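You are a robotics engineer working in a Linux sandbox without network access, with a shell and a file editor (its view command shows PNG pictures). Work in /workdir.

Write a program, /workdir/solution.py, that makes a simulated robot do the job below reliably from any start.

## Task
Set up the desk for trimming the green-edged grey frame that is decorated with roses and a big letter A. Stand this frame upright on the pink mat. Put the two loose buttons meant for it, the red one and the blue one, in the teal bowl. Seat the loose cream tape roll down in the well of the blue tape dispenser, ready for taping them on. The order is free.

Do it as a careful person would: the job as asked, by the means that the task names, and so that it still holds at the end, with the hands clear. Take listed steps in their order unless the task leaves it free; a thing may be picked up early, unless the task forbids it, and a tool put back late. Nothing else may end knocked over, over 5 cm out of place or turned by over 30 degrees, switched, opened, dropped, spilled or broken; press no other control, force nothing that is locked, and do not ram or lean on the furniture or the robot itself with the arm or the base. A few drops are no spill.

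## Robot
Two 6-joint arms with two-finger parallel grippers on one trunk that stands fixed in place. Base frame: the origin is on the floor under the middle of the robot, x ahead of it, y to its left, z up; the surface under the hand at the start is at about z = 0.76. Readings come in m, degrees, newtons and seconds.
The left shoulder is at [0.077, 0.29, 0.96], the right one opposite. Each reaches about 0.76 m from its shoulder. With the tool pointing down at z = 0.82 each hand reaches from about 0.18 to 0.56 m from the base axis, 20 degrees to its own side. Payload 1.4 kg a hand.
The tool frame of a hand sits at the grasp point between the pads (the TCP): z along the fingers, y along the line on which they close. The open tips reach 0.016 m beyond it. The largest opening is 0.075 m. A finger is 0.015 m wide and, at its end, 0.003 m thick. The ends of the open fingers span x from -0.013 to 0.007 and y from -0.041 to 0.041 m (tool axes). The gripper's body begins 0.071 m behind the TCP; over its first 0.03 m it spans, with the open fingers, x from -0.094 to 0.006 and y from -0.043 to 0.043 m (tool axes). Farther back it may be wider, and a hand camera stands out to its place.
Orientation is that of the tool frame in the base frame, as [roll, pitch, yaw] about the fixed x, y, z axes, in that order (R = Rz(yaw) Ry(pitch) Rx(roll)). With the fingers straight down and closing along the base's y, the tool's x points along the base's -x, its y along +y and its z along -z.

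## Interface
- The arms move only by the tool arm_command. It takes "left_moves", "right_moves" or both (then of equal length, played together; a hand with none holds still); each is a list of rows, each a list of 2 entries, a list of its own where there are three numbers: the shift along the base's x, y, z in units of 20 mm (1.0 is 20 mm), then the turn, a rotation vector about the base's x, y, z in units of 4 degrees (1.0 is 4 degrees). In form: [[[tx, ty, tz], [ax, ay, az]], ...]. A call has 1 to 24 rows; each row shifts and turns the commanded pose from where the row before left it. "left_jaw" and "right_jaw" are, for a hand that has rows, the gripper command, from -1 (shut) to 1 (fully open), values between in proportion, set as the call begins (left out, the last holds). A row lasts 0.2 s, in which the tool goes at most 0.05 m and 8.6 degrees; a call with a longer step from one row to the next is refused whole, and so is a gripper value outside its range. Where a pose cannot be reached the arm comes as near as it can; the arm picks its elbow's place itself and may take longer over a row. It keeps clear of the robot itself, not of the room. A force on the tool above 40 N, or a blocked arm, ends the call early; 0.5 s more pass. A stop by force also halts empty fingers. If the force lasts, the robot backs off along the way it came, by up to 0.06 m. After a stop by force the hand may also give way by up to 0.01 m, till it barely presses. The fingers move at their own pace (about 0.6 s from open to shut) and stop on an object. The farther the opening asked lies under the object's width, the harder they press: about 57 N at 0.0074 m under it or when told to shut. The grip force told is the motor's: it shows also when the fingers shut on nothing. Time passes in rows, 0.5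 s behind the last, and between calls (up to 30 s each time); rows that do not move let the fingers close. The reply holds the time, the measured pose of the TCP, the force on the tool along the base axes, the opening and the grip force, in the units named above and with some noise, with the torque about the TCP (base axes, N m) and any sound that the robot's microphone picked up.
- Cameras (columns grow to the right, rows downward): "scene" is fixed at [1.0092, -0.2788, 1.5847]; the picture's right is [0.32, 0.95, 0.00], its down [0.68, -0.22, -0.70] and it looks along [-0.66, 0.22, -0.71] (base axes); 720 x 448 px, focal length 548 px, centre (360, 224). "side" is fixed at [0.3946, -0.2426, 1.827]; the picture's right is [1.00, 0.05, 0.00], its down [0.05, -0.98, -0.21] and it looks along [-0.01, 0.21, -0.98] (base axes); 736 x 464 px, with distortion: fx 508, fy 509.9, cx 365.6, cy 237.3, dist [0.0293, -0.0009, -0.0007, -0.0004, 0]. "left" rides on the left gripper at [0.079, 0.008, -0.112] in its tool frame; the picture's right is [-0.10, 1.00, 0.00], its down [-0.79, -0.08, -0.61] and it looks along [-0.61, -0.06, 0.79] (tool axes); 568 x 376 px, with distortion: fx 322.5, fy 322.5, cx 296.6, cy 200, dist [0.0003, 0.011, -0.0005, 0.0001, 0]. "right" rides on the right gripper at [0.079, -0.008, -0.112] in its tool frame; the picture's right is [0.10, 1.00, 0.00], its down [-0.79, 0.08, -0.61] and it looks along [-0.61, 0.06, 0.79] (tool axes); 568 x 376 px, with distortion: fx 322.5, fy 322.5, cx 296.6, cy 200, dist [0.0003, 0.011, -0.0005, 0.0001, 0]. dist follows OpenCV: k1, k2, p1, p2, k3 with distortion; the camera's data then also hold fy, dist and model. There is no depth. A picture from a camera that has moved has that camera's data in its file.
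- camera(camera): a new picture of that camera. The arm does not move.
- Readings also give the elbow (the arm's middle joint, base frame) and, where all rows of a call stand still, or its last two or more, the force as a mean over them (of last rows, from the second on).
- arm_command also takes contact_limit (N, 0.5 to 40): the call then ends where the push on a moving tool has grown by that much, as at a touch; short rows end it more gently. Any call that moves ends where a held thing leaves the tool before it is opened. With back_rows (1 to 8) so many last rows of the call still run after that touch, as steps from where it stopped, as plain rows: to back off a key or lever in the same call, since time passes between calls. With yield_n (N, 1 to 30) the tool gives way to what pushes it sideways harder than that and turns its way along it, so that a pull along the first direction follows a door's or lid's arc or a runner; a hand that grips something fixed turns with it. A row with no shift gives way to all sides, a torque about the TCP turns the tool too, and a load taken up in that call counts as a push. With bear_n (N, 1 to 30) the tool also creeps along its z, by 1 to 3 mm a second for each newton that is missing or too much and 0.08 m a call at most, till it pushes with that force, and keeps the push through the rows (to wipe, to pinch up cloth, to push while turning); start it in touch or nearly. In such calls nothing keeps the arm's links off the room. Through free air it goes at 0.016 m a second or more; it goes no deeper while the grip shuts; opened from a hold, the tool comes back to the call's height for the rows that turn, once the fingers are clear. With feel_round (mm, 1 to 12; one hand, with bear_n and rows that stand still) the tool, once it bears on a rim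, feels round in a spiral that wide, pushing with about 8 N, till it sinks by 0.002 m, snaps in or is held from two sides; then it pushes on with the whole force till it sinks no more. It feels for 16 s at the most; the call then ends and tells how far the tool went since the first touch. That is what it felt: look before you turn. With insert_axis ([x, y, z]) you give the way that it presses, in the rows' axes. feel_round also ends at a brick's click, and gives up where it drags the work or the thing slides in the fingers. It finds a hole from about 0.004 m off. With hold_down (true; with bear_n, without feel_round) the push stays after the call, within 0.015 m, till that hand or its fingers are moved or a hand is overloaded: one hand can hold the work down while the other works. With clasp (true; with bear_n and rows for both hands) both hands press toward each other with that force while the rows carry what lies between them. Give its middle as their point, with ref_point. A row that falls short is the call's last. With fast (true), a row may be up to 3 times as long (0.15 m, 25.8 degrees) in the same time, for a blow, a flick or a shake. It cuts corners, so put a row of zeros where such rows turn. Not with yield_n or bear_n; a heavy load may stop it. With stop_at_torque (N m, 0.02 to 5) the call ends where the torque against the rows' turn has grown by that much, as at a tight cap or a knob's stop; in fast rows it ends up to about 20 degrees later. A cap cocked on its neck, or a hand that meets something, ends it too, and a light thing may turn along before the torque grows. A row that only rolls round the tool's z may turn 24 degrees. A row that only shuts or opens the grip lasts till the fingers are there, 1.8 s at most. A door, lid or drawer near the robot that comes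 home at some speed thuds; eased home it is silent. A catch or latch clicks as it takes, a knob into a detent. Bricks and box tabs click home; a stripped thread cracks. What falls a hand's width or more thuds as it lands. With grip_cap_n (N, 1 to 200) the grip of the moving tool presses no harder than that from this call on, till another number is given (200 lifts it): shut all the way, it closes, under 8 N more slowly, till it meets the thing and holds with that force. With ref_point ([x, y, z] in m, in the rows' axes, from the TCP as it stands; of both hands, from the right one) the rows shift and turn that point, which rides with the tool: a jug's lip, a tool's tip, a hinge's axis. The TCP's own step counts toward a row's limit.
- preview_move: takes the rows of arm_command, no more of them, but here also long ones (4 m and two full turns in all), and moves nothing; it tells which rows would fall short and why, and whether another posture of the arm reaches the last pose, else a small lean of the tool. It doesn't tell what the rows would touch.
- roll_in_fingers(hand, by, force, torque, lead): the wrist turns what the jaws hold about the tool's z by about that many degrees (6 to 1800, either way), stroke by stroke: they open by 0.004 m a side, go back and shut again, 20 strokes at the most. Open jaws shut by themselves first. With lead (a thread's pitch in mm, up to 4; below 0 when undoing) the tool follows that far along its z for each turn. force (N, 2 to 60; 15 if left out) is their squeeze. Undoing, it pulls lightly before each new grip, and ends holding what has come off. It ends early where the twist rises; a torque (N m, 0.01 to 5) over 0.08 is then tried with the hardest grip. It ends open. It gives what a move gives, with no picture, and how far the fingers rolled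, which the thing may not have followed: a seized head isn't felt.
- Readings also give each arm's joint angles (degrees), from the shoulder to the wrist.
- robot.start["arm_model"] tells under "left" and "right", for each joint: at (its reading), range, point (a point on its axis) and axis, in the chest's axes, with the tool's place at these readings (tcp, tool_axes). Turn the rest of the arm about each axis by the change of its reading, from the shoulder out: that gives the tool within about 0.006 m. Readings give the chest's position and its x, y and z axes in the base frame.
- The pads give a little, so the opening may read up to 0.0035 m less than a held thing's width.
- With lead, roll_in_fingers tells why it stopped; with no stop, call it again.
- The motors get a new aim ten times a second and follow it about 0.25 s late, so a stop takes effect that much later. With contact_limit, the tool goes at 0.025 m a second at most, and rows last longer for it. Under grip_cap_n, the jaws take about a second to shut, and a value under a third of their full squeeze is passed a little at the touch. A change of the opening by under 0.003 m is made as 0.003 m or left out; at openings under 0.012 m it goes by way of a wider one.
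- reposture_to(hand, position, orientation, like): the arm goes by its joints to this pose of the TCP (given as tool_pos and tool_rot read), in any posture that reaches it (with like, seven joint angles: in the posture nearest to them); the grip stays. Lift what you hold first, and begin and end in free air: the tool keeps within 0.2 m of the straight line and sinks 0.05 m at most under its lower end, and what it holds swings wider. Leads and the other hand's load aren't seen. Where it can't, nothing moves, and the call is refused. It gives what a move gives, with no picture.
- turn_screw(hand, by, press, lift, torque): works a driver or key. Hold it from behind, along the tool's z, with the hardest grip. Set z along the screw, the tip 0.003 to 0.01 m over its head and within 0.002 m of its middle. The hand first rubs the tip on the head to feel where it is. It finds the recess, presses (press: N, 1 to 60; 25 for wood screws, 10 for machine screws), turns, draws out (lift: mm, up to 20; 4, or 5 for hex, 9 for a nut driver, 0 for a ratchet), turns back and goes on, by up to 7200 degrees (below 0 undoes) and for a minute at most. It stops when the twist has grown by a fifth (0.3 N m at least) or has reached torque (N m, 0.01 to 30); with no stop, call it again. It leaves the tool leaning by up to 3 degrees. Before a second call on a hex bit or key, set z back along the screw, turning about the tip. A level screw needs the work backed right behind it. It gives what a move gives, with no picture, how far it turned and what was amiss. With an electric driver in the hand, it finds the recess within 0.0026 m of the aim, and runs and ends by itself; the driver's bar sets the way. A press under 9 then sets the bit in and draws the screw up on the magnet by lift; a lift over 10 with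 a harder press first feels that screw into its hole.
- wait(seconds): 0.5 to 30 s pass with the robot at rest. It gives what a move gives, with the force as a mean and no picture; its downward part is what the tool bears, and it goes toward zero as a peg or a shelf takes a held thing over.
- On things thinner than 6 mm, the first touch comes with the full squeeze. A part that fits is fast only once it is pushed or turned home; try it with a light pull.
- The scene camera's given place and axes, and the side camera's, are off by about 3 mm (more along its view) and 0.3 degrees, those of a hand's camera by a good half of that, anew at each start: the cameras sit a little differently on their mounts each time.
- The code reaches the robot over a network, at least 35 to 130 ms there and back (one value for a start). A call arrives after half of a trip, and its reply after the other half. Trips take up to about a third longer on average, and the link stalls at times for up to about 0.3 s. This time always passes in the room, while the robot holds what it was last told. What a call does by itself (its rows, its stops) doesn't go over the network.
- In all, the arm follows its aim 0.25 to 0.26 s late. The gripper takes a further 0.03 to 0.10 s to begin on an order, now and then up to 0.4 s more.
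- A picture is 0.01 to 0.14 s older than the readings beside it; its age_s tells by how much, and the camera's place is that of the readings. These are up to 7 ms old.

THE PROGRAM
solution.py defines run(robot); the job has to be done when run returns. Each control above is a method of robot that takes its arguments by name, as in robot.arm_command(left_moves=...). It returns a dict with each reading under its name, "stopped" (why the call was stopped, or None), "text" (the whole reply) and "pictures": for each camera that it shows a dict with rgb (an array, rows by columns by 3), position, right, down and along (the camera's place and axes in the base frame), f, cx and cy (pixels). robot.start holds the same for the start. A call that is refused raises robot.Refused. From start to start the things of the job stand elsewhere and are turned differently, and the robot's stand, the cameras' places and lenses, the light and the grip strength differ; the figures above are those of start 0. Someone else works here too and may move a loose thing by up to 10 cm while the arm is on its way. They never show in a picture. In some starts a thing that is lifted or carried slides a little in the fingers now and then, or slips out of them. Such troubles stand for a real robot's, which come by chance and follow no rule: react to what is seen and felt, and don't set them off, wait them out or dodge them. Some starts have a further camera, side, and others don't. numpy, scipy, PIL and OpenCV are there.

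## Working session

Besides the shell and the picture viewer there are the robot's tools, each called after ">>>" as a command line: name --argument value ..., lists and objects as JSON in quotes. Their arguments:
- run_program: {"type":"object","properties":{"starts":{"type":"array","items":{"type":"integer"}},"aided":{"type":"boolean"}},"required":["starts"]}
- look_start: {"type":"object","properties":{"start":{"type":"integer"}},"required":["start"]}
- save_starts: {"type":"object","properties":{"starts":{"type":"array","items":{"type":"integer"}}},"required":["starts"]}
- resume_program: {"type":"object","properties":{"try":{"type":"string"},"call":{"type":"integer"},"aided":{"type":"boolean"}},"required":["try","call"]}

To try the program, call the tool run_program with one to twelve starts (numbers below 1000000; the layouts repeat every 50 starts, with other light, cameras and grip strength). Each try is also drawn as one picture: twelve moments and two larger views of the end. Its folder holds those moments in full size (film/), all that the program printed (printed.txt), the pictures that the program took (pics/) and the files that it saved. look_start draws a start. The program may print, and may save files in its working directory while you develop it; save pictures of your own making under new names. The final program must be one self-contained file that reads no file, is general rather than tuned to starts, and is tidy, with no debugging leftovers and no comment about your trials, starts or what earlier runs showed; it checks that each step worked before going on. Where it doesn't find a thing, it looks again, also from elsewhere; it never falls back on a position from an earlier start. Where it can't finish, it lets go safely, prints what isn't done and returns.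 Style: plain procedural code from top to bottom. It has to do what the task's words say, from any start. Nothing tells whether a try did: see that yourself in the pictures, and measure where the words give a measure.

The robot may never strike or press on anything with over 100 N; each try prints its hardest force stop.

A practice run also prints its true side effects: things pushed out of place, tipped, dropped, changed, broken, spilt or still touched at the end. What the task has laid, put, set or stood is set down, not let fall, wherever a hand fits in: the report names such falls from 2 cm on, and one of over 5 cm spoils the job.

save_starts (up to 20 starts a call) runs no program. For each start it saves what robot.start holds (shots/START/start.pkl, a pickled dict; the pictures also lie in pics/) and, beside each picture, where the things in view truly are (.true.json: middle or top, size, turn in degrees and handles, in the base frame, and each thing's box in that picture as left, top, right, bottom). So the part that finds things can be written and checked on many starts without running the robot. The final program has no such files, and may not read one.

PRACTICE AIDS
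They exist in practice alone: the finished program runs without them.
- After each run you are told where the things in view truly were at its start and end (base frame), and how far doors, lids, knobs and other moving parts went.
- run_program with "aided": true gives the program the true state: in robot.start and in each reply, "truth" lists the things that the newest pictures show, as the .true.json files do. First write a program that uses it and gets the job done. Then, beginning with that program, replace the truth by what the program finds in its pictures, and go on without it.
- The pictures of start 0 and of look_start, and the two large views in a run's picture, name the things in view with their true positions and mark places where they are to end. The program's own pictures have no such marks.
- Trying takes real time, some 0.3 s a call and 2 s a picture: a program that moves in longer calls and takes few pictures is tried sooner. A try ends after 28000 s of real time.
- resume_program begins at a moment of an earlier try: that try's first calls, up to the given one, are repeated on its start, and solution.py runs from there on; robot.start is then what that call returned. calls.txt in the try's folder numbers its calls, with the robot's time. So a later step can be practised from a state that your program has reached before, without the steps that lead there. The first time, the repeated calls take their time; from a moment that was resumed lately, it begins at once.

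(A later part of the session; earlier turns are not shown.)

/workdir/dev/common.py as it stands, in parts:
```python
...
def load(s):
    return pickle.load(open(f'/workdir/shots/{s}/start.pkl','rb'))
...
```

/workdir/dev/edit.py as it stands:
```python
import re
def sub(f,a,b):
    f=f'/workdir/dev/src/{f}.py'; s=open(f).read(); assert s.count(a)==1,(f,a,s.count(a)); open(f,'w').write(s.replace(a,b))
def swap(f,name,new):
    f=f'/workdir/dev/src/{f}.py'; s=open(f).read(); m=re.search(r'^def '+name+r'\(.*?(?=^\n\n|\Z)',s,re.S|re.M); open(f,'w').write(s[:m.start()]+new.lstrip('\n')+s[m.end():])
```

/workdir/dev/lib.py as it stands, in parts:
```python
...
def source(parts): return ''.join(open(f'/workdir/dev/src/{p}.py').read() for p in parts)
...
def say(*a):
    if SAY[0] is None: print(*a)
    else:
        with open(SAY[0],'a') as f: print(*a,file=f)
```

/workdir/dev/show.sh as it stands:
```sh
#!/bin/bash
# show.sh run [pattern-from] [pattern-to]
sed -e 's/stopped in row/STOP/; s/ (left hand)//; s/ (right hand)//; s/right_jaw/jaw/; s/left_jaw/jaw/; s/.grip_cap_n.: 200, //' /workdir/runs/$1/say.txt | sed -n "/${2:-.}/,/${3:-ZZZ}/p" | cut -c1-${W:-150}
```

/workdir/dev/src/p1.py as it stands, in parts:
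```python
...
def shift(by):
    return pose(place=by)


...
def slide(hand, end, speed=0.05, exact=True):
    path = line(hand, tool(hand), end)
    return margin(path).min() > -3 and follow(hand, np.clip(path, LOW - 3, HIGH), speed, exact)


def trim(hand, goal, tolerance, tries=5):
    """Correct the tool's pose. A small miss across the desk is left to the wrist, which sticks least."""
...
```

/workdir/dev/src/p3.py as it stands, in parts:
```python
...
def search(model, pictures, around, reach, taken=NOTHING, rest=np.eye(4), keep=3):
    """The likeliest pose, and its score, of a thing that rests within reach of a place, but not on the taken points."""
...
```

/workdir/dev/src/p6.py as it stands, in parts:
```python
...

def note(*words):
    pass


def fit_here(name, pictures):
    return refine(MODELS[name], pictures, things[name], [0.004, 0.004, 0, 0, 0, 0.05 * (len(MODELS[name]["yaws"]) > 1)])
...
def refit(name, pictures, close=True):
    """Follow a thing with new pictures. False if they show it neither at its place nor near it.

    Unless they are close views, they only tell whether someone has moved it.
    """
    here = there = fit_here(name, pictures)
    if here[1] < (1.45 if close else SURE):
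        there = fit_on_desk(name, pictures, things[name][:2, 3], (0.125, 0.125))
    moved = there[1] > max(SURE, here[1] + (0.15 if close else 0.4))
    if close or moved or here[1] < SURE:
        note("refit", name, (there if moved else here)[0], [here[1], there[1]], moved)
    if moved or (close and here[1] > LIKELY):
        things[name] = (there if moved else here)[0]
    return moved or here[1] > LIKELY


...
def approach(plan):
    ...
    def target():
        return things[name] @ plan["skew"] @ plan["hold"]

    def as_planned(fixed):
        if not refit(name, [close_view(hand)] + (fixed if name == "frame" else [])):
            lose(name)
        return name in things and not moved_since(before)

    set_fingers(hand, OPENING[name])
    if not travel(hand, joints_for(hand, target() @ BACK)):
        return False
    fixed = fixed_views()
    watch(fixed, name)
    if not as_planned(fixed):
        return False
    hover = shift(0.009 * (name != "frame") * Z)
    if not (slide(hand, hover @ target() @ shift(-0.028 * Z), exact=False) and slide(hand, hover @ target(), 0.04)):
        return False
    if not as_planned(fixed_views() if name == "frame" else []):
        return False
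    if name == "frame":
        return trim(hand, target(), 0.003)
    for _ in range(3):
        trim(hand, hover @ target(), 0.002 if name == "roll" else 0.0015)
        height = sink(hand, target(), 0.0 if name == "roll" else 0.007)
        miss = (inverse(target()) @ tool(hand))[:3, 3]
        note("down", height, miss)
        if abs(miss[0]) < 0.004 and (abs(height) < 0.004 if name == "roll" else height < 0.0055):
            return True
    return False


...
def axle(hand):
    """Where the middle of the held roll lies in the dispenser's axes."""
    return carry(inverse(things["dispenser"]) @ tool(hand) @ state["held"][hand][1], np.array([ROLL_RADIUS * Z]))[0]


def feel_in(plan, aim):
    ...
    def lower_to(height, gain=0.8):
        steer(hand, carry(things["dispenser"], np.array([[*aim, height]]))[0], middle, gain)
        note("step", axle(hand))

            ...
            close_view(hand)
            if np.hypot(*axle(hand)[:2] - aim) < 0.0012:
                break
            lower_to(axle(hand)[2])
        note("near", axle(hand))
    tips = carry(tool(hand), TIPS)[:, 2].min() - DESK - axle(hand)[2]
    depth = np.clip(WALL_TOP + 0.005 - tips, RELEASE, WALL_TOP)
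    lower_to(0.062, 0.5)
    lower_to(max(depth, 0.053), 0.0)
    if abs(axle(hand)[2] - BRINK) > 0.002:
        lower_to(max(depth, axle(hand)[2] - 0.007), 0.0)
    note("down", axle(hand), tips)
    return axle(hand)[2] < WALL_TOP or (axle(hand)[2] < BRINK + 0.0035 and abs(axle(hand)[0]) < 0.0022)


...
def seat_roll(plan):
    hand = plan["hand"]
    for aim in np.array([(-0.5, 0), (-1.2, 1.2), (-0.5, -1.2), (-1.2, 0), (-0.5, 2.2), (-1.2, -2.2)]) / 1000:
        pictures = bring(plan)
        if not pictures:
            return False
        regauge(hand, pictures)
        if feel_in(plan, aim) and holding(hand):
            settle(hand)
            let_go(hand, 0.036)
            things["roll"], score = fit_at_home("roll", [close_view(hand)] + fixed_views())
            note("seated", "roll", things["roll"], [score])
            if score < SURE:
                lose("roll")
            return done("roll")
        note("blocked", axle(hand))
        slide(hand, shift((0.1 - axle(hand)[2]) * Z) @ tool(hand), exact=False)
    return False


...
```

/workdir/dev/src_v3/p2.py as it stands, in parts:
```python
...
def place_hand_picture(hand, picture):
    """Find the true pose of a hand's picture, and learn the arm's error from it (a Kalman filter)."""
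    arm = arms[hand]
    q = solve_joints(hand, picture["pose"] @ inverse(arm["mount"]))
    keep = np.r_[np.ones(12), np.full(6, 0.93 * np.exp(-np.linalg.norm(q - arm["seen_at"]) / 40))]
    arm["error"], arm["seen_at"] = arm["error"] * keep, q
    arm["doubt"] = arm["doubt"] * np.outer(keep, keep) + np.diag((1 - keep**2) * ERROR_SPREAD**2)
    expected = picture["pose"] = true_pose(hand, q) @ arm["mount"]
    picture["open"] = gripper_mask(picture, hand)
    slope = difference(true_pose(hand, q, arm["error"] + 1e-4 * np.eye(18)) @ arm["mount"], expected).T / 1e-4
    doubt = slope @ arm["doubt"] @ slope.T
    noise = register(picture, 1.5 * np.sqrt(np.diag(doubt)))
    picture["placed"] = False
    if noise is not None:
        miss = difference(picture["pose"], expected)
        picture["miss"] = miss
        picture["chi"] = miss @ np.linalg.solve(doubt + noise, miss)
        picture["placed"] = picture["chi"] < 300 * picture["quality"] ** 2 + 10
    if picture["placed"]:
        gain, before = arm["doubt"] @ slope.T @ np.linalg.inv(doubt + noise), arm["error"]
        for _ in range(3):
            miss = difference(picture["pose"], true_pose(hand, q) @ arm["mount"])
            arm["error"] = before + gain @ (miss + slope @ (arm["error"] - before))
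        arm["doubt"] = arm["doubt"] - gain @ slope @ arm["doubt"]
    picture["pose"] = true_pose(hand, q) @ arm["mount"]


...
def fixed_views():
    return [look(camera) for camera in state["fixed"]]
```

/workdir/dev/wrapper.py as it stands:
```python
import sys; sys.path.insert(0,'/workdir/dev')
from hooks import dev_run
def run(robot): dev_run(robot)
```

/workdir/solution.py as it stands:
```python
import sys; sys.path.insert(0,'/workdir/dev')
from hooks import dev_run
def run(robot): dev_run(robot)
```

```bash
cd /workdir/dev; cat exp2.py; cat > t55.py <<'EOF'
import re,glob,numpy as np
for f in sorted(glob.glob('/workdir/runs/*/say.txt')):
    seq=[]
    for l in open(f):
        m=re.search(r'\[([^\]]*)\].*true \[([^\]]*)\] strip \[\[([\d.]+), ([\d.]+)',l)
        if m:
            e=[float(v) for v in m[1].split()]; t=[float(v) for v in m[2].split()]; s=round((float(m[3])-0.76)*1e3)
            if t[2]<72:
                w=f'({t[0]:.0f},{t[1]:.0f},{t[2]:.0f})s{s}'
                if not seq or seq[-1]!=w: seq.append(w)
            elif seq and seq[-1]!='|': seq.append('|')
    if seq: print(f.split('/')[-2],' '.join(seq).replace('| ','\n      '))
EOF
python3 t55.py | cut -c1-200
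```

```text
from lib import *
import hooks, snap
def go(robot,run,call,aims):
    g={}; load_parts(g,hooks.PARTS); hooks.install(g); R=Rec(robot)
    plan,_,truth=snap.restore(g,run,call); g['state'].update(robot=R); R.truth=truth
    globals().update({k:v for k,v in g.items() if not k.startswith('__')})
    hand=plan['hand']; note0=g['note']
    def note(tag,*a):
        T={t['name']:t for t in R.truth}; ex=''
        if 'tape roll' in T and 'tape dispenser' in T and tag in ('over','near','down','END','loose'):
            D=T['tape dispenser']; ex=('true',(turn(Z,-D['yaw']-90.0)[:3,:3]@(np.array(T['tape roll']['centre'])-D['centre'])-[0.007,0,-0.028]),'strip',T.get('tape strip',{}).get('foot_top_z'),D['centre'][:2])
        if tag!='step': note0(tag,*a,*ex)
    g['note']=note
    old=inverse(things['dispenser'])@plan['place']; yaw=90.0 if old[1,0]>0 else -90.0
    plan['place']=things['dispenser']@shift((RELEASE-ROLL_RADIUS)*Z)@turn(Z,yaw)@shift(ROLL_RADIUS*Z)@pose(turn(Z,-yaw)[:3,:3]@old[:3,:3])@shift(-ROLL_RADIUS*Z)
    try:
        for ex,ey in aims:
            say('TRIAL',ex,ey)
            pictures=bring(plan); regauge(hand,pictures)
            ok=feel_in(plan,ex/1e3,ey/1e3); note('END',ok,axle(hand))
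            if 0.055<axle(hand)[2]<0.06: break
            slide(hand, shift((0.1 - axle(hand)[2]) * Z) @ tool(hand), exact=False)
        middle = carry(state["held"][hand][1], np.array([ROLL_RADIUS * Z]))[0]
        set_fingers(hand,0.025,2); close_view(hand); note('loose',axle(hand))
        h=axle(hand)[2]
        for y in (0.006,-0.006,0.0):
            steer(hand, carry(things["dispenser"], np.array([[0,y,axle(hand)[2]]]))[0], middle, 1.0)
            close_view(hand); note('loose',axle(hand))
        let_go(hand,0.036); close_view(hand); fixed_views(); note('loose')
    finally: R.dump()
017_start0 (-2,2,70)s56 
      (0,-1,67)s56 (1,-2,58)s54
017_start1 (0,-1,70)s56 (1,0,64)s56 (1,0,55)s53 (1,1,50)s53
017_start5 (-1,-1,68)s56 (-1,0,67)s55 (-1,0,63)s53 (0,0,54)s50
017_start6 (0,1,64)s55 (0,1,53)s51 (0,1,53)s50
018_start11 (1,-2,62)s55 (2,-2,58)s56
018_start12 (0,1,65)s55 (0,1,54)s50
018_start23 (-2,1,62)s50 (0,-1,62)s54 (0,-0,63)s54 (1,-1,59)s52 (0,-0,46)s51
018_start30 (-2,-2,69)s55 (-2,-1,68)s55 (0,0,67)s55 (0,0,53)s50
018_start37 (-2,0,71)s56 (-1,0,71)s56 (-2,-2,70)s56 (-3,-1,69)s54 (-3,-1,68)s54 (0,0,66)s56 (0,1,54)s51 (0,0,54)s51
018_start38 (-3,1,68)s53 
      (-4,1,71)s56 
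      (0,-0,64)s56 (2,-0,55)s53 (2,-0,54)s53
018_start8 (-1,-1,62)s53 (1,-1,55)s51 (1,-1,52)s52
018_start9 (-1,0,64)s53 (0,0,54)s51 (0,-1,51)s49
019_start10 (-1,-1,71)s56 (0,0,63)s53 (0,0,53)s50
019_start13 (-1,-1,63)s52 (-1,-1,56)s50 (-1,-1,55)s50
019_start14 (1,1,70)s56 (0,1,62)s54 (1,1,55)s52 (1,1,52)s51
019_start15 (-4,2,71)s55 
      (1,-1,64)s56 (-0,0,50)s50
019_start2 (-2,0,62)s51 (-1,-1,56)s49 (0,-1,53)s50
019_start23 (1,2,70)s56 (1,2,69)s56 (2,1,57)s55 (0,1,46)s20
019_start3 (0,0,70)s56 (1,0,64)s56 (0,-1,52)s50
019_start4 (0,0,61)s52 (0,0,55)s51 (0,0,52)s50
019_start7 (-1,0,71)s56 (-1,0,62)s52 (0,-1,54)s50 (0,-1,50)s49
019_start9 (0,0,64)s54 (0,0,54)s51
```

```bash
cd /workdir/dev; ./show.sh 019_start7 '^PLAN roll right' '^PLAN roll left' | head -30; echo; ./show.sh 019_start4 '^PLAN red' '^find red' | head -36; echo; ./show.sh 019_start15 '^PLAN red' '^took red' | head -24
```

```text
PLAN roll right final 7.7 place [ 0.46  -0.057  0.781] skew [-30.   0.   0.] q [ 49.  37. 102.   8. 109.  29.] [29. 50. 64. 59. 94. 31.]
  #23 t=65.8 r n=1 {'jaw': 0.28} [0.2318, -0.5043, 1.1279] F [-0.6, 1.1, -2.1] gap 0.0479 0.1  
  #24 t=71.2 r n=24  [0.3868, 0.0057, 0.8586] F [-0.4, -1.0, 2.1] gap 0.0479 0.1  
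  #25 t=72.4 r n=3  [0.3687, 0.0254, 0.847] F [1.5, 1.7, 2.3] gap 0.0479 0.1  
  #28 t=73.6 r n=1  [0.3686, 0.0254, 0.8469] F [-0.2, -0.2, 1.6] gap 0.0479 0.1  
  pic#29 r  q=0.29 a=102 chi=2 [ 0.3 -2.4 -0.8 -0.3 -0.2  0.1]
refit roll [417.   52.5 785.5] yaw 108 err [2.  3.5 0.5] 0.1 [0.82 0.9 ] False
setback
  #30 t=76.5 r n=10  [0.3355, 0.0161, 0.8887] F [3.1, 2.8, 0.1] gap 0.0479 0.0  
  #31 t=81.3 r n=21  [0.2315, -0.5029, 1.1289] F [1.5, 0.3, -1.9] gap 0.0479 0.1  
  #32 t=85.5 l n=18  [0.3746, 0.3002, 1.1177] F [-0.8, -0.1, 0.1] gap 0.0749 0.1  
  pic#33 l  q=0.90 a=1671 chi=1 [-0.2  0.1  0.4 -0.1 -0.3  0.2]
  #34 t=91.4 l n=24  [0.3106, 0.085, 1.0695] F [-2.2, 3.3, -3.7] gap 0.0749 0.2  
  pic#35 l  q=0.85 a=1812 chi=1 [ 0.  -1.1  1.   0.3  0.2  0. ]
  #36 t=96.7 l n=21  [0.3034, 0.2646, 1.1097] F [0.6, -2.4, 2.4] gap 0.0749 0.1  
  pic#37 l  q=0.92 a=1918 chi=3 [-0.6  2.6 -1.2 -0.  -0.1 -0.3]
  #38 t=102.6 l n=24  [0.2429, 0.4864, 1.1246] F [-0.9, -2.6, -4.5] gap 0.0749 0.1  
  #39 t=104.0 l n=4  [0.2313, 0.5026, 1.1284] F [0.3, -1.8, -2.5] gap 0.0749 0.0  
  #40 t=108.2 r n=18  [0.3764, -0.3016, 1.1136] F [-0.1, -1.6, 1.7] gap 0.0479 0.1  
  pic#41 r  q=0.88 a=1965 chi=1 [-0.6 -2.  -0.3  0.1  0.1 -0.1]
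  #42 t=114.1 r n=24  [0.3101, -0.0856, 1.069] F [-1.9, -3.0, -2.9] gap 0.0479 0.0  
  pic#43 r  q=0.67 a=1326 chi=1 [ 0.1  1.   1.4 -0.  -0.  -0.1]
  #44 t=119.4 r n=21  [0.3043, -0.2653, 1.1097] F [0.2, 1.8, 2.1] gap 0.0479 0.0  
  pic#45 r  q=0.86 a=1347 chi=6 [-0.7  0.5 -1.8  0.3  0.1  0.5]
  #46 t=125.3 r n=24  [0.2422, -0.4875, 1.1225] F [-0.8, 1.1, -4.5] gap 0.0479 0.1  
  #47 t=126.7 r n=4  [0.2314, -0.5037, 1.1272] F [0.3, 1.9, -1.9] gap 0.0479 0.1  
find frame [410.5 208.1 829. ] yaw -117 err [1.5 3.1 0. ] -0.1 [1.53 1.73]
find dispenser [453.4 -56.9 788. ] yaw 0 [1.7 1.9]
find bowl [ 431.6 -346.7  783. ] yaw 0 err [3.6 1.3 0. ] [2.02 2.21]
find roll [417.9  52.5 785.5] yaw 106 err [2.9 3.5 0.5] -1.9 [1.39 0.57]

PLAN red button right final 6.1 place [ 0.48  -0.26   0.776] skew [ 0.  0. 30.] q [ 61.  60.  65.  27. 109.  24.] [ 11.  32. 113.  10. 115.  33.]
  #92 t=156.5 l n=22  [0.2324, 0.5051, 1.1295] F [2.0, 1.7, 2.2] gap 0.058 0.0  
  #93 t=157.8 r n=1 {'jaw': 0.06666666666666665} [0.2287, -0.5025, 1.1288] F [1.4, -1.7, 2.0] gap 0.04 0.1  
  #94 t=163.2 r n=24  [0.4629, 0.007, 0.8955] F [-4.2, -4.6, 0.1] gap 0.04 0.0  
  #95 t=165.5 r n=9  [0.337, 0.1568, 0.8156] F [-1.6, -5.4, 0.9] gap 0.04 0.1  
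  #98 t=166.6 r n=1  [0.337, 0.1569, 0.8156] F [-1.6, -5.0, 0.3] gap 0.04 0.0  
  pic#99 r  q=0.63 a=541 chi=1 [ 0.5 -0.1 -0.3 -0.4  0.1  0.1]
refit red button [354.8 190.9 762. ] yaw 0 err [-9.2  3.9  0. ] [1.9 1.9] False
  #100 t=168.8 r n=6  [0.3483, 0.1626, 0.8019] F [-3.1, -4.5, 0.4] gap 0.04 0.0  
  #101 t=170.7 r n=7  [0.3663, 0.176, 0.7844] F [0.0, 0.2, 0.8] gap 0.04 0.1  
  #102 t=171.5 r n=1  [0.3663, 0.176, 0.7843] F [-1.3, 1.5, 0.5] gap 0.04 0.0  
  pic#103 r  q=0.57 a=333 chi=5 [-2.1  1.5  0.1 -0.2  0.   0.1]
refit red button [354.6 190.5 762. ] yaw 0 err [-9.4  3.5  0. ] [1.67 1.67] False
  #104 t=173.4 r n=5  [0.3633, 0.1662, 0.7778] F [2.6, 7.1, -2.1] gap 0.04 0.1  
  #105 t=175.2 r n=6  [0.3684, 0.1742, 0.7874] F [0.5, 1.3, -2.3] gap 0.04 0.1  
  #106 t=176.8 r n=5  [0.3671, 0.1702, 0.7835] F [0.9, 3.2, 0.1] gap 0.04 0.1  
  #107 t=178.5 r n=6  [0.365, 0.1709, 0.7734] F [-1.0, 0.2, 2.0] gap 0.04 0.1  
  #108 t=179.9 r n=4  [0.3662, 0.1697, 0.7716] F [-2.4, -3.7, 4.9] gap 0.0403 0.5  
down -2.3 [ 1.8 -0.8  1.4]
  #109 t=181.0 r n=2 {'jaw': -1.0} [0.3669, 0.1708, 0.7713] F [-2.8, -5.0, 3.8] gap 0.0 38.5  
took red button right
setback
  #110 t=182.2 r n=2 {'jaw': 0.06666666666666665} [0.3666, 0.1742, 0.7715] F [-1.4, -1.2, 3.8] gap 0.04 0.1  
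  #111 t=185.0 r n=11  [0.3384, 0.1573, 0.8149] F [3.0, 5.5, -1.1] gap 0.04 0.1  
  #112 t=190.3 r n=24  [0.2452, -0.5042, 1.1213] F [1.9, -0.5, 0.4] gap 0.04 0.2  
  #113 t=191.3 r n=2  [0.2321, -0.5036, 1.1257] F [0.4, 0.5, -2.0] gap 0.04 0.0  
  #114 t=195.5 l n=18  [0.3742, 0.3004, 1.1191] F [0.9, 2.0, 2.7] gap 0.058 0.1  
  pic#115 l  q=0.81 a=2205 chi=1 [-1.1 -0.2 -0.5 -0.  -0.2  0.2]
  #116 t=201.3 l n=24  [0.3096, 0.0854, 1.0702] F [-2.8, 2.6, -2.8] gap 0.058 0.0  
  pic#117 l  q=0.69 a=2048 chi=2 [-0.4 -0.7  0.9  0.2 -0.2  0.2]
  #118 t=206.6 l n=21  [0.304, 0.2651, 1.1098] F [-0.5, -1.6, 1.8] gap 0.058 0.0  
  pic#119 l  q=0.67 a=2003 chi=2 [ 0.1  0.1  0.3 -0.1 -0.3 -0.2]
  #120 t=212.5 l n=24  [0.2424, 0.4867, 1.1231] F [-1.7, -4.3, -5.6] gap 0.058 0.1  
  #121 t=213.9 l n=4  [0.2316, 0.5039, 1.1277] F [-0.6, -3.8, -4.0] gap 0.058 0.1  
  #122 t=218.1 r n=18  [0.3721, -0.3005, 1.1171] F [1.4, -2.4, 1.9] gap 0.04 0.1  
  pic#123 r  q=0.89 a=2467 chi=6 [-1.8 -3.3 -1.5 -0.1 -0.5 -0.1]

PLAN red button right final 7.1 place [ 0.305 -0.2    0.776] skew [0. 0. 0.] q [ 51.  37. 104.  45.  88.  54.] [ 28.  19. 130.  38.  88. -89.]
  #103 t=164.1 l n=20  [0.2319, 0.5032, 1.1298] F [1.4, 0.3, -1.1] gap 0.0586 0.1  
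  #104 t=165.2 r n=1 {'jaw': 0.06666666666666665} [0.2321, -0.5046, 1.1303] F [-0.1, 1.2, -2.0] gap 0.0399 0.1  
  #105 t=170.6 r n=24  [0.2312, -0.0198, 0.8359] F [-2.2, -3.9, 1.7] gap 0.0399 0.1  
  #106 t=171.3 r n=1  [0.2311, -0.0198, 0.8359] F [-0.3, -1.9, 1.3] gap 0.0399 0.1  
  #109 t=172.5 r n=1  [0.2311, -0.0198, 0.8359] F [-0.6, -1.8, 2.6] gap 0.0399 0.1  
  pic#110 r  q=0.69 a=431 chi=3 [ 1.8 -1.6  2.1 -0.3  0.  -0.2]
refit red button [231.8   0.4 762. ] yaw 0 err [-84.2   1.4   0. ] [0.07 0.78] False
setback
  #111 t=175.4 r n=10  [0.231, -0.0222, 0.8886] F [0.1, -0.4, -1.8] gap 0.0399 0.0  
  #112 t=180.0 r n=20  [0.2304, -0.5057, 1.1306] F [0.1, 0.7, -3.0] gap 0.0399 0.0  
  #113 t=184.2 l n=18  [0.3738, 0.3009, 1.1188] F [-0.3, 1.3, 0.6] gap 0.0586 0.0  
  pic#114 l  q=0.85 a=2292 chi=3 [-2.2  1.3 -0.3 -0.3  0.1 -0.1]
  #115 t=190.0 l n=24  [0.3096, 0.0851, 1.069] F [-1.2, 2.0, -1.3] gap 0.0586 0.1  
  pic#116 l  q=0.77 a=2209 chi=1 [ 0.2  0.6  0.6 -0.  -0.2  0.1]
  #117 t=195.2 l n=21  [0.3033, 0.2652, 1.1108] F [-0.3, 1.8, -0.9] gap 0.0586 0.1  
  pic#118 l  q=0.74 a=2198 chi=14 [-1.9 -1.5 -1.7 -0.6 -0.3 -0.6]
  #119 t=201.2 l n=24  [0.2419, 0.4874, 1.1248] F [1.4, -1.0, 0.8] gap 0.0586 0.0  
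  #120 t=202.5 l n=4  [0.2313, 0.5026, 1.1275] F [-1.0, -1.9, -2.4] gap 0.0586 0.1  
  #121 t=206.7 r n=18  [0.3746, -0.3012, 1.1196] F [1.0, -1.9, 1.9] gap 0.0399 0.1  
  pic#122 r  q=0.90 a=2492 chi=3 [ 0.5 -2.2  0.  -0.3 -0.1 -0.1]
  #123 t=212.6 r n=24  [0.3099, -0.085, 1.0702] F [-2.2, -2.7, -2.0] gap 0.0399 0.0  
  pic#124 r  q=0.66 a=1866 chi=2 [-0.5  2.4 -0.1 -0.   0.   0. ]
  #125 t=217.8 r n=21  [0.3048, -0.2643, 1.1109] F [-0.7, 1.9, 0.9] gap 0.0399 0.1  
```

```bash
cd /workdir/dev; ./show.sh 019_start15 '^PLAN blue' '^took blue' | head -50
```

```text
PLAN blue button right final 7.0 place [ 0.307 -0.201  0.776] skew [ 0.  0. 60.] q [ 48.  30. 117.  39.  88.  -9.] [ 15.  27. 118.  41.  88.  33.]
  #164 t=279.4 r n=1 {'jaw': 0.06666666666666665} [0.3058, -0.2121, 0.8455] F [-0.6, 0.2, -1.0] gap 0.0395 0.1  
  #165 t=282.2 r n=10  [0.2404, -0.1023, 0.8336] F [-2.3, -3.6, -0.2] gap 0.0395 0.0  
  #168 t=283.4 r n=1  [0.2405, -0.1023, 0.8336] F [-1.2, -3.0, 0.5] gap 0.0395 0.0  
  pic#169 r  q=0.61 a=277 chi=4 [ 1.4 -2.9  2.1  0.1  0.3  0.2]
refit blue button [234.7 -85.7 762. ] yaw 0 err [ 0.7 -1.7  0. ] [2.11 2.11] False
  #170 t=285.5 r n=6  [0.2395, -0.1011, 0.8165] F [0.8, -0.4, 1.9] gap 0.0395 0.1  
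  #171 t=287.4 r n=7  [0.2391, -0.0999, 0.7908] F [0.6, -1.3, 1.4] gap 0.0395 0.0  
  #172 t=288.2 r n=1  [0.239, -0.1, 0.7907] F [0.5, -0.5, 0.9] gap 0.0395 0.0  
  pic#173 r  q=0.57 a=176 chi=89 [ 3.  -5.1  8.6  0.9  2.3  0.4]
refit blue button [232.7 -85.3 762. ] yaw 0 err [-1.3 -1.3  0. ] [2.06 2.06] False
  #174 t=290.0 r n=5  [0.2412, -0.0982, 0.7818] F [-0.9, -2.0, 0.5] gap 0.0395 0.1  
  #175 t=291.6 r n=5  [0.2413, -0.0981, 0.7813] F [2.2, -0.3, 8.7] gap 0.0395 0.2  
down 7.4 [-0.5 -1.  -7.4]
  #176 t=293.1 r n=5  [0.2413, -0.098, 0.781] F [0.8, -0.7, 15.0] gap 0.0393 0.1  
down 7.4 [-0.5 -1.  -7.4]
  #177 t=294.7 r n=5  [0.2409, -0.098, 0.781] F [1.5, -1.6, 23.8] gap 0.0393 0.0  
down 7.1 [ 0.1 -0.5 -7.1]
setback
  #178 t=297.9 r n=13  [0.2408, -0.1004, 0.8356] F [0.8, -0.1, -1.2] gap 0.0395 0.1  
PLAN blue button right final 7.2 place [ 0.307 -0.201  0.776] skew [ 0.  0. 90.] q [ 53.  30. 120.  36.  89. -34.] [ 15.  29. 116.  42.  89.  33.]
  #179 t=299.0 r n=1 {'jaw': 0.06666666666666665} [0.2408, -0.1003, 0.8356] F [-0.2, 0.1, -2.1] gap 0.0395 0.2  
  #180 t=301.3 r n=9  [0.2393, -0.1, 0.828] F [3.6, 3.3, -1.7] gap 0.0395 0.0  
  #183 t=302.5 r n=1  [0.2393, -0.1, 0.828] F [2.7, 1.2, 0.0] gap 0.0395 0.0  
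  pic#184 r  q=0.80 a=340 chi=7 [-0.8  1.2 -2.4 -0.3 -0.7 -0.2]
refit blue button [234.6 -85.6 762. ] yaw 0 err [ 0.6 -1.6  0. ] [2.13 2.13] False
  #185 t=304.3 r n=5  [0.2401, -0.102, 0.8142] F [-0.1, 1.7, 1.9] gap 0.0395 0.0  
  #186 t=306.3 r n=7  [0.2385, -0.1024, 0.7882] F [1.0, 0.0, 1.5] gap 0.0395 0.1  
  #187 t=307.0 r n=1  [0.2385, -0.1024, 0.7882] F [0.6, 0.5, 0.7] gap 0.0395 0.1  
  pic#188 r  q=0.65 a=154 chi=2 [ 0.8  0.4 -1.1  0.4  0.3  0.1]
refit blue button [234.8 -85.7 762. ] yaw 0 err [ 0.8 -1.7  0. ] [2.03 2.03] False
  #189 t=308.6 r n=4  [0.2385, -0.1041, 0.7867] F [-1.6, -1.7, 1.1] gap 0.0395 0.2  
  #190 t=310.0 r n=4  [0.24, -0.1035, 0.7861] F [-0.6, -1.1, 0.4] gap 0.0395 0.1  
  #191 t=311.6 r n=5  [0.2418, -0.1011, 0.7797] F [-1.4, -1.3, 5.0] gap 0.0395 0.1  
down 1.0 [-1.9 -1.3 -1. ]
  #192 t=312.7 r n=2 {'jaw': -1.0} [0.2371, -0.1014, 0.7797] F [0.6, 0.8, 4.7] gap 0.0208 55.3  
took blue button right
```

```bash
cd /workdir/dev; grep -E '^find red' ../runs/019_start4/say.txt; cat ../runs/01[789]*/say.txt | grep 'pic#' | sed -E 's/.*q=([0-9.]+) a=([0-9]+) chi=([-0-9]+)(.*)/\3 \1 \2 \4/' | sort -n | tail -32; cat ../runs/01[789]*/say.txt | grep -c 'pic#'; grep -c UNPL ../runs/01[789]*/say.txt | grep -v ':0'
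python3 - <<'EOF'
import pickle,numpy as np
from PIL import Image
M=Image.new('RGB',(1136,752))
for k,(run,i) in enumerate([('019_start7',29),('019_start4',103),('019_start15',173),('019_start15',110)]):
    n,kw,r=pickle.load(open(f'/workdir/runs/{run}/log.pkl','rb'))[1][i-1]; M.paste(Image.fromarray(np.asarray(r['pictures'][kw['camera']]['rgb'])).resize((568,376)),(568*(k%2),376*(k//2)))
M.save('/workdir/tmp/m.png')
EOF
```

```text
find red button [355.6 192.1 762. ] yaw 0 err [-8.4  5.1  0. ] [ 1.5  -0.06]
find red button [381.5 204.1 762. ] yaw 0 err [-7.5  5.1  0. ] [ 1.42 -0.05]
find red button [ 482.1 -261.3  769. ] yaw 0 err [-2.9  4.7 -3. ] [0.81 1.37]
12 0.41 325  [ 3.   0.8 -3.1  0.6 -0.1  0.2]
12 0.47 227  [-3.6 -6.4 -0.1  0.1 -0.1 -0.1]
12 0.65 1733  [-1.6  2.1  1.1  1.6 -0.3 -0. ]
12 0.66 484  [ 3.2 -2.7 -2.5  0.1 -0.5 -0.2]
12 0.67 285  [-1.2  2.  -7.   0.  -0.2 -0.3]
12 0.69 758  [-3.2  3.6 -1.7 -0.2  0.1  0.2]
12 0.71 1757  [ 0.4 -3.3 -4.7  0.7  0.4  0.6]
12 0.81 2303  [ 4.3  1.8  1.2 -0.7  0.1 -0.7]
13 0.51 1321  [ 0.1  1.7 -1.6  1.2 -0.1  1. ]
13 0.59 525  [ 1.3 -2.9 -1.2 -0.9 -0.  -0.2]
13 0.68 746  [ 3.1 -0.8  2.3 -0.1  0.8 -0.1]
13 0.69 1970  [ 4.5 -0.6  2.6 -0.5  0.3 -0.4]
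13 0.80 2252  [ 4.1 -1.2  2.7 -0.5  0.2 -0.5]
14 0.43 273  [ 2.  -4.3  0.6  1.1  0.8  0.1]
14 0.72 482  [ 0.8 -4.6 -5.5  0.9  0.3  0.3]
14 0.74 2198  [-1.9 -1.5 -1.7 -0.6 -0.3 -0.6]
14 0.78 2113  [-1.8 -2.6 -2.7 -0.6 -0.2 -0.7]
14 0.84 2321  [-1.8 -9.1  2.7 -0.7 -0.5 -0.4]
15 0.69 1890  [-3.8  2.4 -5.2 -0.1 -0.7 -0.5]
15 0.70 1968  [ 0.9 -4.2 -1.2 -0.5 -0.  -0.7]
15 0.72 807  [ 1.1 -7.5 -1.  -0.4 -0.  -0.4]
16 0.61 254  [ 5.5  0.8 -6.   0.5  0.3  0.3]
17 0.47 264  [ 2.1  5.  -0.9  0.8 -0.3  0.4]
17 0.60 83  [ 6.3 -3.6 -1.4 -0.2  1.1  0.4]
17 0.72 1439  [ -2.  -16.7   4.   -0.6  -0.5  -0.2]
19 0.45 395  [-3.3  4.2 -4.5 -0.4  0.2  0.4]
19 0.74 2025  [ 5.3 -2.1  3.2 -0.7  0.3 -0.6]
21 0.39 74  [-9.3 -2.2 -3.4  0.4 -0.1  0.3]
21 0.66 320  [ 6.2 -1.7 -5.9  0.2  0.3 -0. ]
22 0.54 74  [-1.6 -0.9 -3.9 -1.9  0.3  0.7]
26 0.51 238  [-4.2  2.6 -5.9 -0.6  0.2  0.7]
89 0.57 176  [ 3.  -5.1  8.6  0.9  2.3  0.4]
895
../runs/018_start11/say.txt:2
```

View /workdir/tmp/m.png

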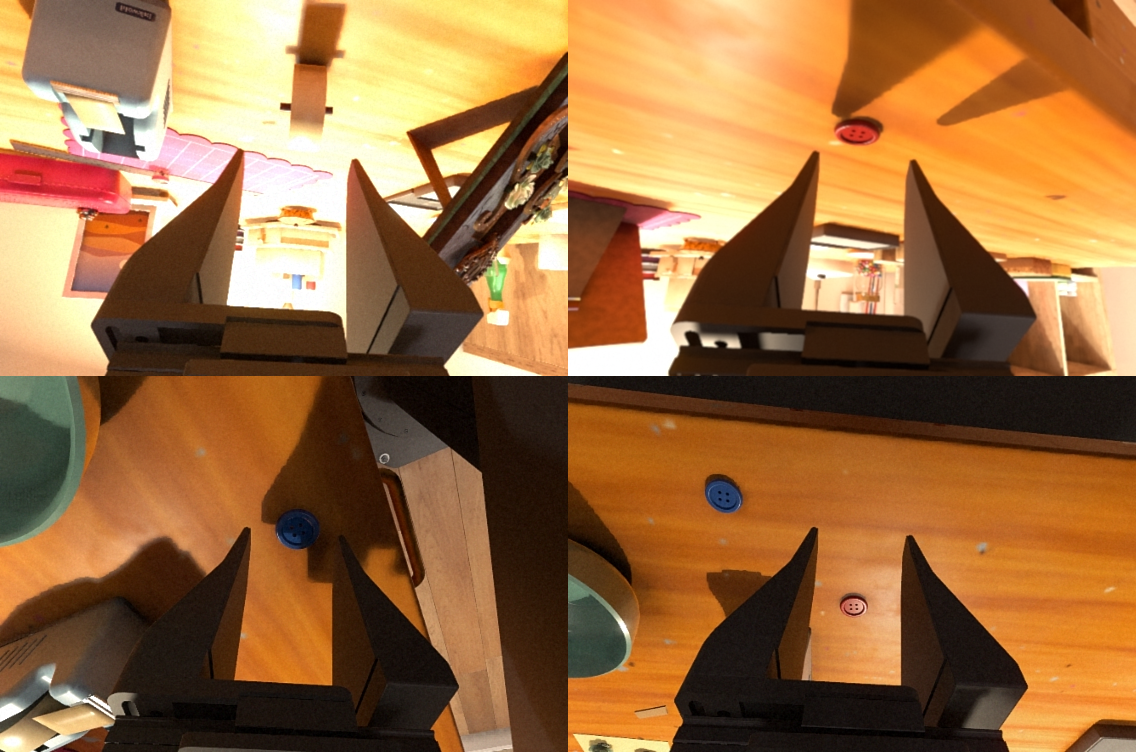

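```bash
cd /workdir/dev; cat > e_fix3.py <<'EOF'
from edit import *
sub('p2','picture["chi"] < 300 * picture["quality"] ** 2 + 10','picture["chi"] < 35 + 400 * max(picture["quality"] - 0.6, 0)')
sub('p6','''    if not (slide(hand, hover @ target() @ shift(-0.028 * Z), exact=False) and slide(hand, hover @ target(), 0.04)):
        return False
    if not as_planned(fixed_views() if name == "frame" else []):
        return False
    if name == "frame":
        return trim(hand, target(), 0.003)
    for _ in range(3):
        trim(''','''    for _ in range(3):
        if not (slide(hand, hover @ target() @ shift(-0.028 * Z), exact=False) and slide(hand, hover @ target(), 0.04)):
            return False
        if not as_planned(fixed_views() if name == "frame" else []):
            return False
        if name == "frame":
            return trim(hand, target(), 0.003)
        trim(''')
sub('p6','''    lower_to(max(depth, 0.053), 0.0)
    if abs(axle(hand)[2] - BRINK) > 0.002:
        lower_to(max(depth, axle(hand)[2] - 0.007), 0.0)
''','''    for height in (0.053, 0.047):
        if abs(axle(hand)[2] - BRINK) > 0.002:
            lower_to(max(depth, height, axle(hand)[2] - 0.011), 0.0)
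''')
sub('p6','[(-0.5, 0), (-1.2, 1.2), (-0.5, -1.2), (-1.2, 0), (-0.5, 2.2), (-1.2, -2.2)]','[(-1, 0), (-1.3, 1.2), (-1, -1.2), (-1.3, 0), (-1, 2.2), (-1.3, -2.2)]')
sub('p6','abs(axle(hand)[0]) < 0.0022)','abs(axle(hand)[0] + 0.0003) < 0.0023)')
EOF
python3 e_fix3.py; sed -n '/^def feel_in/,/^def settle/p' src/p6.py
```

```text
def feel_in(plan, aim):
    """Lower the roll into the well, aiming a little off by aim. True if its axle ends in the slots or on their brink.

    The fingers' ends stay over the walls. Where the roll brushes the tape that lies out to the cutter, it only goes down.
    """
    hand = plan["hand"]
    middle = carry(state["held"][hand][1], np.array([ROLL_RADIUS * Z]))[0]

    def lower_to(height, gain=0.8):
        steer(hand, carry(things["dispenser"], np.array([[*aim, height]]))[0], middle, gain)
        note("step", axle(hand))

    trim(hand, tool_for(hand, shift((0.1 - RELEASE) * Z) @ plan["place"]), 0.003)
    for upper, lower in ((0.094, 0.087), (0.079, 0.071)):
        lower_to(upper)
        lower_to(lower)
        if lower < 0.08 and axle(hand)[2] > 0.077:
            return False
        for _ in range(4):
            close_view(hand)
            if np.hypot(*axle(hand)[:2] - aim) < 0.0012:
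                break
            lower_to(axle(hand)[2])
        note("near", axle(hand))
    tips = carry(tool(hand), TIPS)[:, 2].min() - DESK - axle(hand)[2]
    depth = np.clip(WALL_TOP + 0.005 - tips, RELEASE, WALL_TOP)
    lower_to(0.062, 0.5)
    for height in (0.053, 0.047):
        if abs(axle(hand)[2] - BRINK) > 0.002:
            lower_to(max(depth, height, axle(hand)[2] - 0.011), 0.0)
    note("down", axle(hand), tips)
    return axle(hand)[2] < WALL_TOP or (axle(hand)[2] < BRINK + 0.0035 and abs(axle(hand)[0] + 0.0003) < 0.0023)


def settle(hand):
```

```bash
cd /workdir/dev; python3 - <<'EOF'
from edit import *
sub('p6','''    for height in (0.053, 0.047):
        if abs(axle(hand)[2] - BRINK) > 0.002:
            lower_to(max(depth, height, axle(hand)[2] - 0.011), 0.0)
''','''    if abs(axle(hand)[2] - BRINK) > 0.002:
        lower_to(max(depth, 0.053), 0.0)
    if abs(axle(hand)[2] - BRINK) > 0.002:
        lower_to(max(depth, axle(hand)[2] - 0.007), 0.0)
''')
EOF
cat > build.py <<'EOF'
"""build the self-contained solution from the parts"""
from lib import *
import re
s=source(['p1','p2','p3','p4','p5','p6'])
s=s.replace('def note(*words):\n    pass\n\n\n','')
s=s.replace('    if close or moved or here[1] < SURE:\n        note(','        note(')
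s=re.sub(r'^ *note\(.*\n','',s,flags=re.M)
s=re.sub(r'^.*# dev\n','',s,flags=re.M)
assert 'note(' not in s
compile(s,'s','exec')
open('/workdir/dev/final.py','w').write(s); print(len(s.splitlines()),'lines')
EOF
python3 build.py; cp final.py ../solution.py
```

```text
1534 lines
```

>>> run_program --starts '[16,17]'

```text
start 16: the program ran to its end; ended at 291 s after 175 calls; force stops 0; side effects: none; picture: runs/020_start16/film.png
truly, at the start (base frame, m): decorated letter frame middle [0.415, 0.155, 0.829], turned 163.0 degrees; pink craft mat middle [0.708, 0.0, 0.761], turned -103.0 degrees; button middle [0.33, 0.012, 0.762], turned 84.0 degrees; bead bowl middle [0.484, -0.35, 0.783], turned -174.0 degrees; button middle [0.434, 0.013, 0.762], turned 75.0 degrees; tape roll middle [0.542, 0.011, 0.785], turned -60.0 degrees; tape dispenser well top [0.507, -0.06, 0.77], turned -90.0 degrees; tape strip middle [0.465, -0.06, 0.816], turned -90.0 degrees; tape dispenser middle [0.5, -0.06, 0.788], turned -90.0 degrees; frame strut middle [0.405, 0.108, 0.8], turned to 59.5 degrees (shut 0.0, open 60.0); chipboard scrap middle [0.59, -0.201, 0.761], turned -65.0 degrees; rubber stamp middle [0.6, 0.44, 0.774], turned -90.0 degrees; middle desk drawer middle [0.481, 0.0, 0.653], slid to 0.0 (shut 0.0, open 0.32); left desk drawer middle [0.482, 0.55, 0.653], slid to 0.0 (shut 0.0, open 0.32); chipboard scrap middle [0.582, -0.33, 0.761], turned -20.0 degrees; wooden plaque middle [0.615, 0.56, 0.766], turned -87.0 degrees
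truly, at the end (base frame, m): decorated letter frame middle [0.684, 0.049, 0.831], turned 139.0 degrees; pink craft mat middle [0.708, 0.0, 0.761], turned -103.0 degrees; button middle [0.483, -0.349, 0.769], turned -22.0 degrees; bead bowl middle [0.484, -0.35, 0.783], turned -174.0 degrees; button middle [0.498, -0.353, 0.771], turned 59.0 degrees; tape roll middle [0.508, -0.06, 0.795], turned -89.0 degrees; tape dispenser well top [0.507, -0.06, 0.77], turned -90.0 degrees
truly, parts that move: frame strut turns from 0 (shut) to 60 (open) degrees: 59.5 at the start, 59 to 59.9 on the way, 59 at the end; middle desk drawer slides from 0 (shut) to 320 (open) mm: 0 at the start, 0 to 0 on the way, 0 at the end; left desk drawer slides from 0 (shut) to 320 (open) mm: 0 at the start, 0 to 0 on the way, 0 at the end; hole press lever turns from 0 (shut) to 30 (open) degrees: -0 at the start, -0 to -0 on the way, -0 at the end; hole press pin slides from 0 (shut) to 22 (open) mm: -0 at the start, -0 to -0 on the way, -0 at the end
Done.

start 17: the program ran to its end; ended at 301 s after 185 calls; force stops 0; side effects: none; picture: runs/020_start17/film.png
truly, at the start (base frame, m): decorated letter frame middle [0.285, 0.114, 0.829], turned -28.0 degrees; pink craft mat middle [0.678, 0.112, 0.761], turned -58.0 degrees; button middle [0.457, -0.213, 0.762], turned 134.0 degrees; bead bowl middle [0.635, -0.296, 0.783], turned -176.0 degrees; button middle [0.582, -0.169, 0.762], turned -171.0 degrees; tape roll middle [0.361, -0.014, 0.785], turned 5.0 degrees; tape dispenser well top [0.578, -0.072, 0.77], turned -45.0 degrees; frame strut middle [0.303, 0.158, 0.8], turned to 59.5 degrees (shut 0.0, open 60.0); tape strip middle [0.548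, -0.102, 0.816], turned -45.0 degrees; ink pad middle [0.396, 0.297, 0.768], turned -45.0 degrees; tape dispenser middle [0.573, -0.078, 0.788], turned -45.0 degrees; rubber stamp middle [0.29, 0.346, 0.774], turned -45.0 degrees; rubber stamp middle [0.329, 0.385, 0.774], turned -40.0 degrees; middle desk drawer middle [0.517, -0.048, 0.653], slid to 0.0 (shut 0.0, open 0.32)
truly, at the end (base frame, m): decorated letter frame middle [0.644, 0.104, 0.831], turned 60.0 degrees; pink craft mat middle [0.678, 0.112, 0.761], turned -58.0 degrees; button middle [0.636, -0.297, 0.769], turned 135.0 degrees; bead bowl middle [0.635, -0.296, 0.783], turned -176.0 degrees; button middle [0.634, -0.299, 0.772], turned -156.0 degrees; tape roll middle [0.579, -0.073, 0.795], turned -45.0 degrees; tape dispenser well top [0.578, -0.073, 0.77], turned -45.0 degrees; paint dauber middle [0.301, 0.527, 0.801], turned -45.0 degrees; bead jar lid middle [0.41, 0.636, 0.849], turned -45.0 degrees; wooden plaque middle [0.216, 0.442, 0.766], turned -42.0 degrees; sanding block middle [0.113, 0.537, 0.775], turned 45.0 degrees; rubber stamp middle [0.329, 0.385, 0.774], turned -40.0 degrees; rubber stamp middle [0.29, 0.346, 0.774], turned -45.0 degrees; paint palette middle [0.382, 0.481, 0.765], turned -45.0 degrees; bead jar middle [0.41, 0.636, 0.806], turned -45.0 degrees; brush water glass middle [0.325, 0.721, 0.81], turned -45.0 degrees
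truly, parts that move: frame strut turns from 0 (shut) to 60 (open) degrees: 59.5 at the start, 59.4 to 59.9 on the way, 59.5 at the end; middle desk drawer slides from 0 (shut) to 320 (open) mm: 0 at the start, 0 to 0 on the way, 0 at the end; trinket box lid turns from 0 (shut) to 105 (open) degrees: -0 at the start, -0 to -0 on the way, -0 at the end; hole press lever turns from 0 (shut) to 30 (open) degrees: -0 at the start, -0 to -0 on the way, -0 at the end; hole press pin slides from 0 (shut) to 22 (open) mm: -0 at the start, -0 to -0 on the way, -0 at the end
Done.
```

View /workdir/runs/020_start17/film.png

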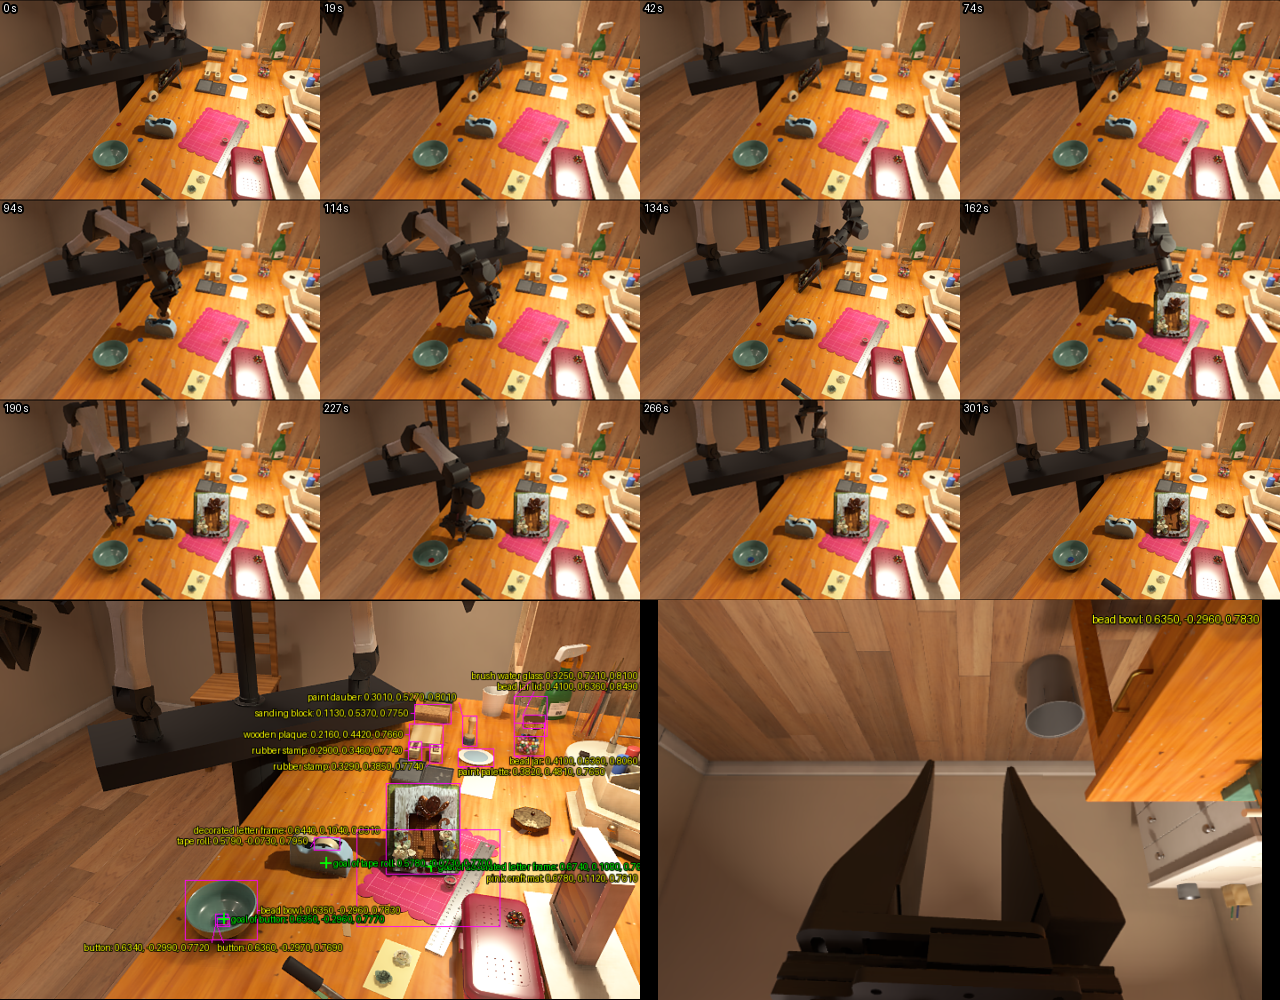

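```bash
cd /workdir; cp solution.py dev/fallback1.py; cp dev/wrapper.py solution.py; cat runs/020_start17/printed.txt; ls runs/020_start17 runs/020_start17/film
```

```text
Done.
runs/020_start17:
calls.txt
film
film.png
pics
printed.txt
solution.py

runs/020_start17/film:
00_0s.png
01_19s.png
02_42s.png
03_74s.png
04_94s.png
05_114s.png
06_134s.png
07_162s.png
08_190s.png
09_227s.png
10_266s.png
11_301s.png
```

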